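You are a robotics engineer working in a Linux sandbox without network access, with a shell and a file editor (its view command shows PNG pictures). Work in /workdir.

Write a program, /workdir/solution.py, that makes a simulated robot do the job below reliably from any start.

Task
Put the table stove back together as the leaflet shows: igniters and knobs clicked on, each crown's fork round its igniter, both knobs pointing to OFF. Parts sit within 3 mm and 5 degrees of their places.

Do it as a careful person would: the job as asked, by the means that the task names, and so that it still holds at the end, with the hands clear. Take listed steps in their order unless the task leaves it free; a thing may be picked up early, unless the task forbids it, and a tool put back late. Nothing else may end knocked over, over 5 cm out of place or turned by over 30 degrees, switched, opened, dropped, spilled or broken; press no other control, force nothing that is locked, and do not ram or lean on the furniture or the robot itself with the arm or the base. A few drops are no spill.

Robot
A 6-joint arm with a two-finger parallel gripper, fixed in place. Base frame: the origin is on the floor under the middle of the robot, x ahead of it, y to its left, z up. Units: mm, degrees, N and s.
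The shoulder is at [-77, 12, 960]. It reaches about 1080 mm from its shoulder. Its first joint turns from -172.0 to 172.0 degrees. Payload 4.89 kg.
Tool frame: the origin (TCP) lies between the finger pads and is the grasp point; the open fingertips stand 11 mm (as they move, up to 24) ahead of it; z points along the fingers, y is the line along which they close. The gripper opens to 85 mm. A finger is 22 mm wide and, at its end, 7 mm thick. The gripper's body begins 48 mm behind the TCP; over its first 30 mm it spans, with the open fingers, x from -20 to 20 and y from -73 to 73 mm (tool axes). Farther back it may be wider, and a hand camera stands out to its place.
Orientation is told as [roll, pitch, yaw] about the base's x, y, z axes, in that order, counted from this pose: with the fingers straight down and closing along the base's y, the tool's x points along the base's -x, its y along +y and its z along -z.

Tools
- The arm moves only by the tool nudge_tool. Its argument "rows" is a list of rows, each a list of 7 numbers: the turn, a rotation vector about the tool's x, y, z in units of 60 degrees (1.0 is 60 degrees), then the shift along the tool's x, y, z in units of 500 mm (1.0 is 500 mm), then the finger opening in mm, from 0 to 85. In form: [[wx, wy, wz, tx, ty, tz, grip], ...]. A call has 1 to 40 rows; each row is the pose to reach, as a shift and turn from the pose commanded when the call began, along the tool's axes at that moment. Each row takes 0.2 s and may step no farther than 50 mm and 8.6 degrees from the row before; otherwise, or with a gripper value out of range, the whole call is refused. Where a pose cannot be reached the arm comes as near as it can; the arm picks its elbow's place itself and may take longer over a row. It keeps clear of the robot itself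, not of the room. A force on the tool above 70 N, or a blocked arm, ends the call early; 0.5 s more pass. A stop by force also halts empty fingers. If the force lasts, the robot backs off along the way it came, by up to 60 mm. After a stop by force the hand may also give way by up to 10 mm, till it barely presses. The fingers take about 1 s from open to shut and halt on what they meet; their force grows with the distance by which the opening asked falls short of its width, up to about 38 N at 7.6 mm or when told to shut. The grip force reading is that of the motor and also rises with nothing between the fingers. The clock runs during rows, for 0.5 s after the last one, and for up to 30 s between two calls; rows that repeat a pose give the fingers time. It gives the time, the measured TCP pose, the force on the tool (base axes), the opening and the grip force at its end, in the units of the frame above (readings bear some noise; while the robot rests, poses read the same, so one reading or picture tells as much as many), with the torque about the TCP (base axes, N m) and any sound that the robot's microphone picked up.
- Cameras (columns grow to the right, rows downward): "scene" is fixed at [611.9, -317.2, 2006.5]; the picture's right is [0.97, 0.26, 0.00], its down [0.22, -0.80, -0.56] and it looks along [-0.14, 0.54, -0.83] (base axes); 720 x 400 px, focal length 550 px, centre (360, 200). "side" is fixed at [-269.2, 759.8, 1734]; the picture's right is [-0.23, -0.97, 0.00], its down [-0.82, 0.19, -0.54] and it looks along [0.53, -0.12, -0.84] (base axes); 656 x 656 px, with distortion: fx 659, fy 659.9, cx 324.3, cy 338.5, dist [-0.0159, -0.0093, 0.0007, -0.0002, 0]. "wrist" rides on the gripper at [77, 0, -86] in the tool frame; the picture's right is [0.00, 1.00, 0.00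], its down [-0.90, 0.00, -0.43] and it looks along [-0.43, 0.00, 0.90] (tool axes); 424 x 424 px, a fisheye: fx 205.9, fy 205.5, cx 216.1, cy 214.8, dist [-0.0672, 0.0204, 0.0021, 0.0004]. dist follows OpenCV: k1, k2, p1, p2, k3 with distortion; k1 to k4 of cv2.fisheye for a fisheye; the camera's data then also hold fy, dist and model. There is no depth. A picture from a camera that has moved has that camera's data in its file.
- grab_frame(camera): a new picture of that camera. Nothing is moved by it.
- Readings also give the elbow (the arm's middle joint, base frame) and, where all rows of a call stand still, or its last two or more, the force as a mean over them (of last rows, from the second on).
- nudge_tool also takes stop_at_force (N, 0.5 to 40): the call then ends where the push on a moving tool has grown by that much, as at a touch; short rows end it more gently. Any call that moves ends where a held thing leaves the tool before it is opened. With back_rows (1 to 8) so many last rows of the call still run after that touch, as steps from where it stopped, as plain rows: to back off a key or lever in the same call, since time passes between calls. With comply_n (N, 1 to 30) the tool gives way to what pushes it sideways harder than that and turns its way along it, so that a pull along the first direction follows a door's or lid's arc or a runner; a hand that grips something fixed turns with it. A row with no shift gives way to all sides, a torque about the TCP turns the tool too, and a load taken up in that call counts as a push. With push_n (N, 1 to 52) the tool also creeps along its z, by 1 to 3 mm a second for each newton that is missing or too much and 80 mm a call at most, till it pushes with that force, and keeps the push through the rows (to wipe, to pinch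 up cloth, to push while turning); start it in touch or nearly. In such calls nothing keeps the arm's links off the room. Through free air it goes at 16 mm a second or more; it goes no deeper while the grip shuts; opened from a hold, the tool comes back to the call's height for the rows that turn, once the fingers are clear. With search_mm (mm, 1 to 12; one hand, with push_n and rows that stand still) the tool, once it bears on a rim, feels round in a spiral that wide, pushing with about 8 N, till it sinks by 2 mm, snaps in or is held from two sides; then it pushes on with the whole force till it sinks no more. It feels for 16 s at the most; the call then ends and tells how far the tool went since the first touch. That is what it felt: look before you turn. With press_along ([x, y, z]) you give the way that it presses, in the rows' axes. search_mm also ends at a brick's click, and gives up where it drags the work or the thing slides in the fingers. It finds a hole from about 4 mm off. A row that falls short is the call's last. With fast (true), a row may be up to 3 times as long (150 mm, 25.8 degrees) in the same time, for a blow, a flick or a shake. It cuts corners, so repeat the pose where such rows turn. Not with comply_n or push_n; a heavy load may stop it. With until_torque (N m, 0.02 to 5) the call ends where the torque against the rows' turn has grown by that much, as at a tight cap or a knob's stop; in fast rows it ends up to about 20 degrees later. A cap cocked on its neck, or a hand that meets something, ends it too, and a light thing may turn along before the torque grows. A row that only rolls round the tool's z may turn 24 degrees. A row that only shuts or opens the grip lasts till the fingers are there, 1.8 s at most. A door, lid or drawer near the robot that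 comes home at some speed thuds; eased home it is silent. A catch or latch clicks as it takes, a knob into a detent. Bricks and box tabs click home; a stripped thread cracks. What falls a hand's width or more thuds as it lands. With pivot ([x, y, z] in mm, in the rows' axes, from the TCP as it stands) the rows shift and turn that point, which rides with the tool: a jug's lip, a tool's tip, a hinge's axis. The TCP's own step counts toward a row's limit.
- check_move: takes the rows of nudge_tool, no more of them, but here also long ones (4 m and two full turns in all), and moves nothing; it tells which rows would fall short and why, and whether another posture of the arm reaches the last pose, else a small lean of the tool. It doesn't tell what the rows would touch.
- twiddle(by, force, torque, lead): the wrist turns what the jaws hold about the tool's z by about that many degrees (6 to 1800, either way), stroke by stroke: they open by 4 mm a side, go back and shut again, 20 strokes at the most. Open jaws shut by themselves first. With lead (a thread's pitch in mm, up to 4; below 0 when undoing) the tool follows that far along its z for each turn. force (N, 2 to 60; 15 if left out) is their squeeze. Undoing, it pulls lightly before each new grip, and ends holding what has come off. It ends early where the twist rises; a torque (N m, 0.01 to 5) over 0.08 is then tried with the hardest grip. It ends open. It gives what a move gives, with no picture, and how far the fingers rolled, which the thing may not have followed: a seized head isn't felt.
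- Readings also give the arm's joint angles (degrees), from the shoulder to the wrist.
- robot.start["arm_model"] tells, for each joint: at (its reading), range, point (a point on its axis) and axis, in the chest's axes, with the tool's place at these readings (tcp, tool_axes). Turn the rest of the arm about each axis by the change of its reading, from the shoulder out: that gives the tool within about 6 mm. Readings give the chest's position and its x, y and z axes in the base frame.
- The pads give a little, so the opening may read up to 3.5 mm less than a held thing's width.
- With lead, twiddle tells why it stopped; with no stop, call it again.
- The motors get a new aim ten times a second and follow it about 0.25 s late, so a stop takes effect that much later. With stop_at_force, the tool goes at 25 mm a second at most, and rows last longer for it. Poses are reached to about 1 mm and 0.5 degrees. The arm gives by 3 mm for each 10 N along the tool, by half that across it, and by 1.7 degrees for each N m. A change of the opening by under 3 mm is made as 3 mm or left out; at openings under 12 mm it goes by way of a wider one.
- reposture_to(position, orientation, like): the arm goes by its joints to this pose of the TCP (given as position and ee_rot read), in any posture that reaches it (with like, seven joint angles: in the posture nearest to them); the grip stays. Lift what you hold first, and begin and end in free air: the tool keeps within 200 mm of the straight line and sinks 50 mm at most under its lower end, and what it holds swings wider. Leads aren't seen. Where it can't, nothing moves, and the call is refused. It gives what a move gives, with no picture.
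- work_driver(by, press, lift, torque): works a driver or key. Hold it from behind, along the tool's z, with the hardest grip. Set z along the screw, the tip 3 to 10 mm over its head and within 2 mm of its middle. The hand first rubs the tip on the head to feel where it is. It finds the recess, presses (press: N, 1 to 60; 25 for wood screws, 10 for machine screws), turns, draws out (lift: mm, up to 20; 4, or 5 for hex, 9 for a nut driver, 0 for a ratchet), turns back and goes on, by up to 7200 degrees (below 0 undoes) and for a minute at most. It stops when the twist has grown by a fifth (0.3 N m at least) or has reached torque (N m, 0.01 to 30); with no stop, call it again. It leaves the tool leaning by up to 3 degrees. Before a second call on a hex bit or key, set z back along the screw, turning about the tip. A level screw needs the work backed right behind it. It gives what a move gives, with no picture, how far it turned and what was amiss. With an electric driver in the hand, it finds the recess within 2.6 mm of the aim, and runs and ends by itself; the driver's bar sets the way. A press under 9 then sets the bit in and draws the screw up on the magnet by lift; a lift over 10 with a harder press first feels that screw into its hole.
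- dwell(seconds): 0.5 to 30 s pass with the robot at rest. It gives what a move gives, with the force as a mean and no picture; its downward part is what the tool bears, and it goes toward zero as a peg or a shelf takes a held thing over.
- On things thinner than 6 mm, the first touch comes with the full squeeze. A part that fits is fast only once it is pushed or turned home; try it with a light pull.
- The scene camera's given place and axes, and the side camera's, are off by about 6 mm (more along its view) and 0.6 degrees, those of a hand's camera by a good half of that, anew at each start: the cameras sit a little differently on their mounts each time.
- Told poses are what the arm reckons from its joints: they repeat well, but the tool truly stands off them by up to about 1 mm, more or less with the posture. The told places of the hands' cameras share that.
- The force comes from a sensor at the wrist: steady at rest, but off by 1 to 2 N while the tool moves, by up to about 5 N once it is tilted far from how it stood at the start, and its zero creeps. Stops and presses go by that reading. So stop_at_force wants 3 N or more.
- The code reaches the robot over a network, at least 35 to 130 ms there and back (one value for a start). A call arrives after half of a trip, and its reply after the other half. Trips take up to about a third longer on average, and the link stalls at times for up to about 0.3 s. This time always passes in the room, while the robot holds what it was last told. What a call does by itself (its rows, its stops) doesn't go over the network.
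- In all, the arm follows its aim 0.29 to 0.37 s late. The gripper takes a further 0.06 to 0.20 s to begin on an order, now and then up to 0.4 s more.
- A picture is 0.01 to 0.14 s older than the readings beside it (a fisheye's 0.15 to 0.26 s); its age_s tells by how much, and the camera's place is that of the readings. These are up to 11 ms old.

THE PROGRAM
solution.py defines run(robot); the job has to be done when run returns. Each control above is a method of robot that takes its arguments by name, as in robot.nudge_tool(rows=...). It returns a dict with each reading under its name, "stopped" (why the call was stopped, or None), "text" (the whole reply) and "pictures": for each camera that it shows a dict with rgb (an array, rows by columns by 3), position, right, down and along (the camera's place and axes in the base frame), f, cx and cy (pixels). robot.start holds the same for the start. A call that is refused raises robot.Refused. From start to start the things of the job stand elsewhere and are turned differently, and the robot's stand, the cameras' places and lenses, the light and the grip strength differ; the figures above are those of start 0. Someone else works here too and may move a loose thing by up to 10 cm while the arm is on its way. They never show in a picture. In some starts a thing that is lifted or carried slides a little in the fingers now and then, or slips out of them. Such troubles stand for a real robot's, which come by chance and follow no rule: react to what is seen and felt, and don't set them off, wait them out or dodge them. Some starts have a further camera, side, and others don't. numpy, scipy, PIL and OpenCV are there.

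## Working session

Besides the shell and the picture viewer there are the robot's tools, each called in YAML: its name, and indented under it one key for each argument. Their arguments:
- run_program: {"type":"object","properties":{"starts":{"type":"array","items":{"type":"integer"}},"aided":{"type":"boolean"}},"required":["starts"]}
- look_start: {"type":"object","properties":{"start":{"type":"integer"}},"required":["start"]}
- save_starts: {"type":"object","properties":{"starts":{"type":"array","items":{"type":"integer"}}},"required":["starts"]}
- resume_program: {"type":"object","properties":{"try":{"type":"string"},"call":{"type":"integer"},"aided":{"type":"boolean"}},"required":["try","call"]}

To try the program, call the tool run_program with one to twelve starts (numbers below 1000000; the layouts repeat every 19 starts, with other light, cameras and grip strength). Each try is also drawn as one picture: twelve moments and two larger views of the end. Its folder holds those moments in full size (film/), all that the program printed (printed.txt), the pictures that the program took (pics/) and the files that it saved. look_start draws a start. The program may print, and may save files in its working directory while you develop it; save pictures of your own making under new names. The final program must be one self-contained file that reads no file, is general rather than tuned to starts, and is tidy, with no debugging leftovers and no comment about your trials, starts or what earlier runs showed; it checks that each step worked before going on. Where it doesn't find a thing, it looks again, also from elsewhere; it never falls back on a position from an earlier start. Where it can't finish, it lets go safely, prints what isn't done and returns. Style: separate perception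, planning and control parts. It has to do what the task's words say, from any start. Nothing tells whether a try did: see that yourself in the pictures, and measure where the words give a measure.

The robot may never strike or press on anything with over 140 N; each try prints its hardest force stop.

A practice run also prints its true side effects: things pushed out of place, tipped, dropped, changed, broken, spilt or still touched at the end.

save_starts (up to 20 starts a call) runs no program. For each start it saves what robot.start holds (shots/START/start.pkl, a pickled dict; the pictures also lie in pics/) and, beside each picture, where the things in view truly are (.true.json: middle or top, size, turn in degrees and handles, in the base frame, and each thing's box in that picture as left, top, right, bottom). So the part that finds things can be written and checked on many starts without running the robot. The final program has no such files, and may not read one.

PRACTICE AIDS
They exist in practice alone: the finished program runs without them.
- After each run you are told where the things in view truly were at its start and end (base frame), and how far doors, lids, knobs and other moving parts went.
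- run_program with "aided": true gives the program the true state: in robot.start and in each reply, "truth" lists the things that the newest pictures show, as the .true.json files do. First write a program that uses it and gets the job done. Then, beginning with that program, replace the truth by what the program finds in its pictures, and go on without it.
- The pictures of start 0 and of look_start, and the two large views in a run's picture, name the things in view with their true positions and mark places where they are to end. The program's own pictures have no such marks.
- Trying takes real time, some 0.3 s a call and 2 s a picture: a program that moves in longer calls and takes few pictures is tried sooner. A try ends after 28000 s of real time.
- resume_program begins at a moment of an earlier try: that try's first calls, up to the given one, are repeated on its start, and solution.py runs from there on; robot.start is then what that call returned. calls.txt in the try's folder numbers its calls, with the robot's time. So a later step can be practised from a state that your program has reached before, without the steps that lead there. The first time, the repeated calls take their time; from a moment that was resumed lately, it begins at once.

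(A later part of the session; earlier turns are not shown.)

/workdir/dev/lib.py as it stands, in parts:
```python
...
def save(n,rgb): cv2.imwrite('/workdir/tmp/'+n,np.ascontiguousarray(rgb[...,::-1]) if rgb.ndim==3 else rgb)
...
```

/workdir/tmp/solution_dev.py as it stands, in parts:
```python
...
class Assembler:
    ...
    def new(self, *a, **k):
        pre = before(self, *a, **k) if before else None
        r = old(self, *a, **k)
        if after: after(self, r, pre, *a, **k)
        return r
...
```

```bash
cd /workdir && cat src/60_job.py
```

```text
# ======================================================================================
# Control: the job
# ======================================================================================

MOVES_PER_PART = 16
MOST_SURVEYS = 12
HINTS_PER_SURVEY = 6

# How far a part may have slid down the fingers without the hand's camera showing it.
UNSEEN_SLIDE = 6.0

# How far to the side of its aim the hand may end with a part that has gone in.
MOST_STRAY = 6.5

# Where a part is tried, one after the other: off its seat along x and y, and turned about z.
OFFSETS = ((0, 0, 0), (0, 0, 0), (0, 0, 2), (0, 0, -2), (1.3, 0, 0), (-1.3, 0, 0), (0, 1.3, 0), (0, -1.3, 0))


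class Finder:
    """Moves the hand's camera about to find the stove and its parts."""

    def __init__(self, arm, planner, room):
        self.arm, self.planner, self.room = arm, planner, room
        self.surveys = 0

    def places_to_seek_stove(self):
        pictures = self.arm.robot.start["pictures"]
        views = [View(picture) for name, picture in pictures.items() if name != "wrist"]
        yield from (pose[:3, 3] for pose in stove_guesses(views)[:3])
        for azimuth in (45, 10, 80, -25, 115, -60):
            yield apply(turn(z=azimuth), [600, 0, USUAL_STOVE_TOP])

    def find_stove(self):
        """Finds the stove, and by it the exact place of the camera on the hand."""
        for place in self.places_to_seek_stove():
            with suppress(Setback):
                view = self.arm.look_from(self.planner.stove_viewpoint(place))
                self.room.stove = spot_stove(view)
                if self.room.stove is None:
                    continue
                views = [view] + [self.arm.look_from(pose) for pose in self.planner.calibration_viewpoints()]
                result = calibrate(self.room.stove, views)
                if result:
                    self.room.stove, self.arm.mount = result
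                    return
        raise GaveUp("the stove was not found")

    def check_stove(self, view):
        """Corrects the stove's pose by a view of it; tells whether it still stood where it was."""
        room, held = self.room, self.arm.held
        covers = room.covers()[1:] + ([(held.model, view.tool @ held.pose)] if held else [])
        result = fit(STOVE, room.stove, [view], [0.7, 0.7, 0.2, 0.02, 0.02, 0.15], (4, 3, 2, 1.5), covers)
        if result.support[0] > 0.3:
            room.stove = result.pose
            return True
        stove = spot_stove(self.arm.look_from(self.planner.stove_viewpoint(room.stove[:3, 3])))
        if stove is not None and gap(stove, room.stove)[0] > 4:
            room.stove = shift(*stove[:2, 3], room.top) @ turn(z=heading(stove[:3, 0]))
        return False

    def views_from(self, poses):
        self.arm.opening = FULL_OPENING
        return self.arm.look_from_all(poses)

    def close_views(self, hint, distance=100):
        poses = self.planner.close_viewpoints(hint, distance)
        return self.views_from(sorted(poses, key=lambda pose: gap(self.arm.aim, pose)[1]))

    def survey(self, tier, model=None):
        """Looks over the whole table for the parts of one kind, or else beside the stove for all parts."""
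        room = self.room
        views = self.views_from(self.planner.survey_viewpoints(tier))
        self.surveys += 1
        if not views:
            raise GaveUp("the arm can't get to where it would see the table")
        if room.mats is None:
            room.mats = spot_mats(views, room.row_frame(), room.stove)
        if room.leaflet is None:
            room.leaflet = spot_leaflet(views, room.row_frame(), room.stove)
        wanted = [job.model for job in room.unfitted() if model in (None, job.model)]
        room.loose = [sighting for sighting in room.loose if sighting.model not in wanted]
        found = ranked(sighting for level, has_floor in levels(room)[:None if model else 1]
                       for sighting in spot_parts(wanted, views, room, level, has_floor))
        room.loose += distinct(found, 15)[:HINTS_PER_SURVEY] if model else found

    def examine(self, hint, views):
        """The part at the hint, or else the best of its kind round about."""
        if len(views) < 2:
            return hint._replace(score=0.0)
        inspection = Inspection(hint.model, views, self.room)
        sighting = inspection.near(hint, 20)
        if hint.score == PLACED and sighting.score > FAINT and apart(sighting, hint) < 20 and hint.model is IGNITER:
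            return sighting._replace(score=max(sighting.score, SURE))
        if sighting.score >= SURE:
            return sighting
        other = inspection.near(hint, 130)
        confirmed = sighting.score > LIKELY and hint.score != DROPPED
        if confirmed and other.score < SURE and not is_same(other, sighting):
            return sighting
        return ranked([sighting, other])[0]

    def inspect(self, hint):
        """Looks closely for a part, and from more sides where in doubt; gives the sighting and the views."""
        views = self.close_views(hint)
        sighting = self.examine(hint, views)
        if sighting.score < SURE and hint.score > 0.45:
            wide = self.views_from(self.planner.wide_viewpoints(hint))
            sighting = ranked([self.examine(hint, wide), sighting])[0]
        if sighting.score > FAINT and apart(sighting, hint) > 25:
            views = self.close_views(sighting)
            sighting = self.examine(sighting, views)
        return sighting, views

    def locate(self, model):
        """A loose part of this kind and the views that show it; looks from new places while none is sure.

        A doubtful one will do if it is near where one was known to be, if it is a large one that is
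        off the stove, or if two surveys show no better.
        """
        room, doubtful, will_do = self.room, [], False
        for tier in (0, 1, 2, None):
            for hint in room.hints(model):
                expected = room.is_well_known(hint)
                if will_do and not expected:
                    break
                sighting, views = self.inspect(hint)
                room.forget(hint)
                if sighting.score >= SURE:
                    room.note(sighting._replace(score=max(hint.score, sighting.score)))
                    return sighting, views
                if sighting.score > LIKELY:
                    doubtful.append((sighting, views))
                    will_do |= expected or (model.is_large and not room.is_over_stove(middle_of(sighting)))
            exhausted = tier is None or self.surveys >= MOST_SURVEYS
            if doubtful and (will_do or tier == 2 or exhausted):
                sighting, views = max(doubtful, key=lambda pair: pair[0].score)
                room.note(sighting)
                return sighting, views
            if exhausted:
                raise GaveUp(f"no {model.name} was found")
            room.upset |= tier > 0 and not doubtful
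            self.survey(tier, model)

    def right_way_round(self, igniter, views):
        """The igniter with its z axis pointing away from the end that has the socket."""
        if is_lying(igniter.pose):
            views = [self.arm.look_from(pose) for pose in self.planner.end_viewpoints(igniter)]
            foot, top = (socket_darkness(igniter.pose, view) for view in views)
            wrong = top > foot
        else:
            socket_up = np.mean([socket_darkness(igniter.pose, view) for view in views]) > 0.39
            wrong = socket_up == (tilt_of(igniter.pose) < 90)
        return igniter._replace(pose=IGNITER.end_for_end(igniter.pose)) if wrong else igniter

    def is_in_place(self, job):
        views = self.close_views(self.room.seat(job), distance=70)
        if not views:
            return False
        sighting = Inspection(job.model, views, self.room).on_seat(job)
        return sighting.score > 0.2 and self.room.is_seated(job, sighting)


class Assembler:
    """Fits the parts one after the other."""

    def __init__(self, robot):
        self.room = Room(np.add(robot.start["chest position"], robot.start["arm_model"]["point"][0]))
        self.planner = Planner(self.room)
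        self.arm = Arm(robot, self.planner, self.room)
        self.finder = Finder(self.arm, self.planner, self.room)

    def close_on(self, tool, grasp, approach):
        """Lowers the open fingers round a part and shuts them; tells what is amiss, if anything."""
        arm = self.arm
        arm.move([backed(tool, approach)])
        if not arm.feel(tool, 4):
            if gap(arm.pose, tool)[0] > 3.5:
                return "met something beside"
            arm.move([backed(arm.aim, 0.7)])
        arm.grip(0)
        if not -4 < arm.width - grasp.width < 2.5:
            arm.grip(grasp.opening)
            return "not closed on"
        return None

    def pick(self, sighting, grasp, views):
        arm, room, model = self.arm, self.room, sighting.model
        tips = apply(sighting.pose @ grasp.tool, hand_points(grasp.opening))[:, 2].min()
        approach = apply(sighting.pose, model.hull)[:, 2].max() + 12 - tips
        arm.opening = grasp.opening
        room.misses.append((sighting, sighting.pose @ grasp.tool))
        view = arm.look_from(backed(sighting.pose @ grasp.tool, approach))
        if fit(model, sighting.pose, [view], [1] * 6, (3, 2), room.covers()).support[0] < min(0.2, sighting.score / 3):
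            raise Setback(f"the {model.name} is no longer where it was seen")
        tool = Inspection(model, views + [view], room).refined(sighting.pose) @ grasp.tool
        trouble = self.close_on(tool, grasp, approach)
        if trouble:
            arm.move([backed(arm.aim, approach)], 10)
            raise Setback(f"the fingers have {trouble} the {model.name}")
        miss = untwist(inverse(arm.pose) @ tool)
        arm.held = Hold(model, shift(miss[0], 0, miss[2]) @ inverse(grasp.tool), grasp.width)
        room.forget(sighting)
        room.misses.clear()
        arm.move([backed(arm.aim, approach)], 8)

    def release(self):
        """Lets go of the held part and draws the hand back; gives the part as it was let go."""
        sighting = self.arm.carried
        self.arm.let_go(round(self.arm.held.width) + 7)
        self.arm.move([backed(self.arm.aim, 30)], 8)
        return sighting

    def hand_at(self, goals):
        """The hand's pose that brings the held part to one of the goals."""
        tool, _ = self.planner.placing(self.arm.held, goals, self.room.things())
        if tool is None:
            raise Setback(f"the {self.arm.held.model.name} can't be set down as it is held")
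        return tool

    def put_down(self, goals):
        tool = self.hand_at(goals)
        self.arm.travel(raised(tool, 10))
        self.arm.aim = self.arm.pose
        self.arm.feel(raised(tool, -6), 3, step=2)
        self.room.note(self.release())

    def check_hold(self, view):
        self.arm.held = self.arm.held._replace(pose=spot_held(self.arm.held, view))

    def hand_at_seat(self, job):
        """The hand's pose that seats the held part, turned as little as can be from how it is now."""
        seat, held = self.room.seat(job).pose, self.arm.held.pose
        spin = heading((inverse(seat) @ self.arm.pose @ held)[:3, 0])
        if job.model.symmetry:
            spin -= wrap(spin, job.model.symmetry)
        return seat @ turn(z=spin) @ inverse(held)

    def insert(self, job):
        """Brings the held part down on its seat and presses it home; tells whether it went in."""
        arm, seating = self.arm, SEATINGS[job.model]
        tool, hover = self.hand_at(self.planner.seats(job)), seating.depth + 6
        for offset in OFFSETS:
            view = arm.look_from(raised(tool, hover))
            self.check_hold(view)
            if not self.finder.check_stove(view):
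                tool = self.hand_at(self.planner.seats(job))
                continue
            tool = self.hand_at_seat(job)
            aim = tool @ arm.held.pose @ shift(*offset[:2]) @ turn(z=offset[2]) @ inverse(arm.held.pose)
            arm.move([raised(aim, hover)])
            self.room.clicked.discard(job)
            arm.feel(raised(aim, -5), 4, step=2)
            slack = seating.slack
            if arm.pose[2, 3] - tool[2, 3] > slack and seating.slides and arm.search(10, 4):
                slack += UNSEEN_SLIDE
            x, y, height = (arm.pose - tool)[:3, 3]
            if height < slack and np.hypot(x, y) < MOST_STRAY and self.press_home(job):
                return True
            arm.aim = arm.pose
            arm.move([raised(arm.aim, max(3, tool[2, 3] + hover - arm.aim[2, 3]))], 5)
        return False

    def press_home(self, job):
        """Presses on the gripped part if it has yet to click; tells whether it is home."""
        if self.room.is_unclicked(job):
            self.arm.feel(raised(self.arm.aim, -22), 24, step=1.5)
        if self.room.is_unclicked(job):
            self.arm.search(28, 3)
        return not self.room.is_unclicked(job)

    def click_again(self, job):
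        """Presses a part that has sprung off its catch home where it stands; if that fails, it counts as loose."""
        arm, room, seat = self.arm, self.room, self.room.seat(job)
        print(f"{job.name}: it has sprung off, and is pressed on again")
        room.fitted.remove(job)
        grasp = top_grasp(job.model)
        tool, arm.opening = seat.pose @ grasp.tool, grasp.opening
        with suppress(Setback):
            arm.travel(backed(tool, 25))
            if not self.close_on(tool, grasp, 25):
                self.press_home(job)
                arm.grip(grasp.opening)
            arm.move([backed(arm.aim, 25)], 8)
        if room.is_unclicked(job):
            room.note(seat)
        else:
            room.fitted.append(job)

    def check_seat(self, job):
        """Tells whether the part is seen on its seat; if not, it counts as loose again."""
        if self.finder.is_in_place(job):
            return True
        self.room.note(self.room.seat(job))
        self.room.upset = True
        return False

    def advance(self, job):
        """Makes one move with a part; tells whether that has fitted it."""
        sighting, views = self.finder.locate(job.model)
        if self.room.is_seated(job, sighting) and not self.room.is_unclicked(job):
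            self.room.forget(sighting)
            return True
        if job.model is IGNITER and (not is_lying(sighting.pose) or self.planner.shows_both_ends(sighting)):
            sighting = self.finder.right_way_round(sighting, views)
        plan = self.planner.plan(job, sighting)
        if plan.grasp is None:
            self.room.note_unreachable(sighting)
            raise Setback(f"what looks like the {job.model.name} is out of reach")
        self.pick(sighting, plan.grasp, views)
        if not plan.seats:
            self.put_down(plan.goals)
            return False
        if not self.insert(job):
            raise Setback("it would not go in")
        self.release()
        return self.check_seat(job)

    def empty_hand(self, job):
        if self.arm.held:
            self.put_down(self.planner.aside(job, self.arm.carried))

    def fit_part(self, job):
        for _ in range(MOVES_PER_PART):
            try:
                self.empty_hand(job)
                if self.advance(job):
                    self.room.note_fitted(job)
                    return
            except Setback as setback:
                print(f"{job.name}: {setback}")
                if isinstance(setback, Slip):
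                    self.room.note_fall(setback.model, setback.point)
        raise GaveUp(f"the {job.name} could not be fitted")

    def fit_all(self):
        """Fits what is still loose, in the leaflet's order."""
        for _ in range(2 * len(JOBS)):
            for job in self.room.unfitted()[:1]:
                self.fit_part(job)
            for job in list(filter(self.room.is_unclicked, self.room.fitted)):
                self.click_again(job)
        if self.room.unfitted():
            raise GaveUp("parts keep coming off")

    def recheck(self):
        """Looks over the parts that lie on top; those that are out of place count as loose again."""
        for job in JOBS:
            if job.model in (*CAPS, SUPPORT, KNOB):
                self.room.fitted.remove(job)
                if self.check_seat(job):
                    self.room.fitted.append(job)

    def assemble(self):
        self.finder.find_stove()
        self.finder.survey(0)
        self.fit_all()
        self.recheck()
        self.fit_all()

    def withdraw(self):
        """Sets down what is still held, and lifts the empty hand clear."""
        arm = self.arm
        if arm.held:
            with suppress(Setback):
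                self.empty_hand(self.room.unfitted()[0])
        if arm.held:
            with suppress(Setback):
                arm.feel(raised(arm.aim, -250), 4)
            arm.let_go(round(arm.width) + 10)
        arm.move([self.planner.within_reach(raised(arm.aim, max(0, self.room.top + 220 - arm.aim[2, 3])))], 20)


def run(robot):
    assembler = Assembler(robot)
    try:
        assembler.assemble()
        print("The stove is assembled.")
    except (GaveUp, robot.Refused) as trouble:
        print(f"Stopped: {trouble}. Not fitted: {', '.join(job.name for job in assembler.room.unfitted())}.")
    assembler.withdraw()
```

```bash
cd /workdir && ls runs/036_start156/pics/*wrist.png | sed 's/.*\///' | tr '\n' ' ' && python3 - <<'E'
import glob, json, os
from PIL import Image, ImageDraw
fs=sorted(glob.glob('runs/036_start156/pics/*_wrist.png'))
sel=fs[20:50]
W=6
im=Image.new('RGB',(W*320,((len(sel)+W-1)//W)*320))
for i,f in enumerate(sel):
    a=Image.open(f).resize((320,320))
    ImageDraw.Draw(a).text((3,3),os.path.basename(f),fill=(255,255,0))
    im.paste(a,((i%W)*320,(i//W)*320))
im.save('dev/v156.png')
E
```

```text
000_wrist.png 003_wrist.png 005_wrist.png 008_wrist.png 010_wrist.png 014_wrist.png 019_wrist.png 023_wrist.png 025_wrist.png 028_wrist.png 030_wrist.png 032_wrist.png 035_wrist.png 038_wrist.png 040_wrist.png 044_wrist.png 059_wrist.png 062_wrist.png 066_wrist.png 072_wrist.png 079_wrist.png 096_wrist.png 098_wrist.png 101_wrist.png 110_wrist.png 118_wrist.png 120_wrist.png 123_wrist.png 128_wrist.png 134_wrist.png 143_wrist.png 148_wrist.png 155_wrist.png 163_wrist.png 167_wrist.png 173_wrist.png 181_wrist.png 185_wrist.png 192_wrist.png 200_wrist.png 204_wrist.png 209_wrist.png 219_wrist.png 223_wrist.png 229_wrist.png 244_wrist.png 246_wrist.png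 249_wrist.png 255_wrist.png 260_wrist.png 275_wrist.png 277_wrist.png 281_wrist.png 289_wrist.png 296_wrist.png 299_wrist.png 302_wrist.png 304_wrist.png 308_wrist.png 316_wrist.png 324_wrist.png 326_wrist.png 329_wrist.png 331_wrist.png 335_wrist.png 343_wrist.png 350_wrist.png 353_wrist.png 356_wrist.png 358_wrist.png 361_wrist.png 368_wrist.png 370_wrist.png 374_wrist.png 382_wrist.png 388_wrist.png 390_wrist.png 392_wrist.png 395_wrist.png 398_wrist.png 406_wrist.png 412_wrist.png 414_wrist.png 418_wrist.png 422_wrist.png 426_wrist.png 435_wrist.png 441_wrist.png 443_wrist.png 446_wrist.png 448_wrist.png 453_wrist.png 462_wrist.png 468_wrist.png 470_wrist.png 473_wrist.png 478_wrist.png 482_wrist.png 490_wrist.png 496_wrist.png 498_wrist.png 501_wrist.png 503_wrist.png 507_wrist.png 515_wrist.png 521_wrist.png 523_wrist.png 525_wrist.png 527_wrist.png 529_wrist.png 538_wrist.png 544_wrist.png 546_wrist.png 549_wrist.png 552_wrist.png 554_wrist.png 563_wrist.png 569_wrist.png 571_wrist.png 574_wrist.png 576_wrist.png 581_wrist.png 589_wrist.png 598_wrist.png 600_wrist.png 604_wrist.png 606_wrist.png 610_wrist.png 618_wrist.png 628_wrist.png 630_wrist.png 632_wrist.png 634_wrist.png 636_wrist.png 638_wrist.png 640_wrist.png 642_wrist.png 644_wrist.png 646_wrist.png 648_wrist.png 650_wrist.png 652_wrist.png 654_wrist.png 
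```

View /workdir/dev/v156.png

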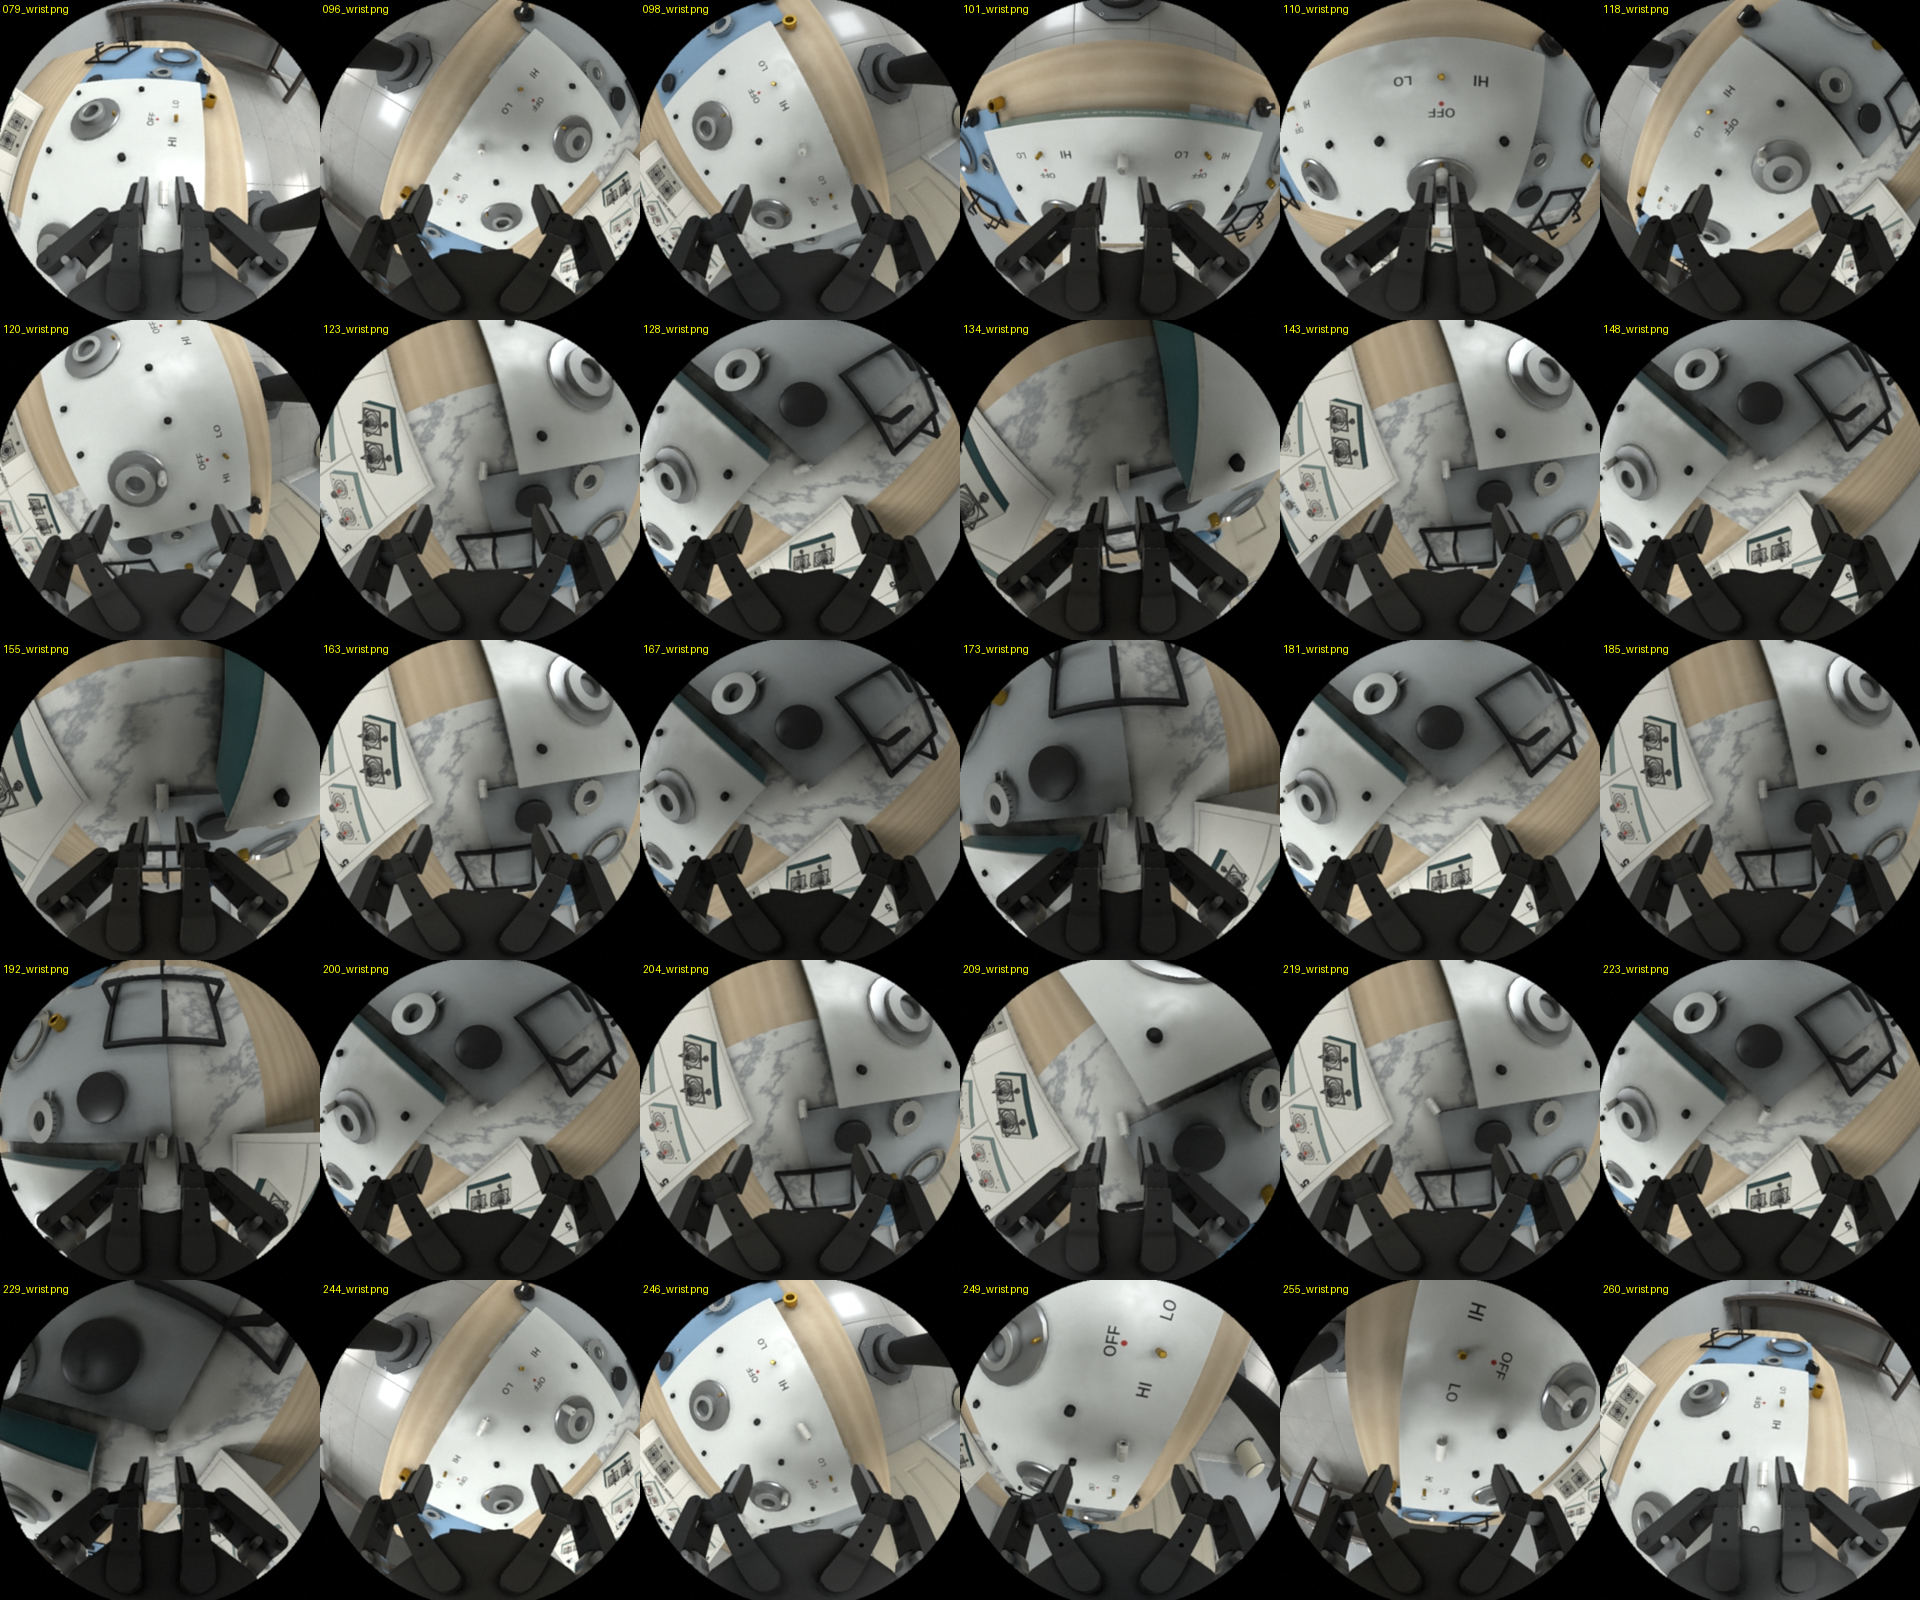

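```bash
cd /workdir && md5sum solution.py runs/03[56]_start*/solution.py | awk '{print $1}' | sort | uniq -c
echo "assembled: $(grep -l 'The stove is assembled' runs/03[56]_start*/printed.txt | wc -l)"
echo "slips: $(cat runs/03[56]_start*/printed.txt | grep -c slipped) in $(grep -l slipped runs/03[56]_start*/printed.txt | wc -l) tries"
echo "moved: $(cat runs/03[56]_start*/printed.txt | grep -c 'no longer')"
echo "other:"; grep -v 'slipped\|no longer\|is assembled' runs/03[56]_start*/printed.txt
grep -n "open(\|truth\|pickle\|imwrite\|np.load\|np.save" solution.py; python3 -m py_compile solution.py && echo compiles
```

```text
     20 8f7706d4dfdc8fa7ee7e6a69733a08de
assembled: 19
slips: 13 in 6 tries
moved: 3
other:
runs/036_start156/printed.txt:small burner's igniter: the fingers have met something beside the igniter
runs/036_start156/printed.txt:small burner's igniter: the fingers have met something beside the igniter
runs/036_start156/printed.txt:small burner's igniter: the fingers have met something beside the igniter
runs/036_start156/printed.txt:small burner's igniter: the fingers have not closed on the igniter
compiles
```

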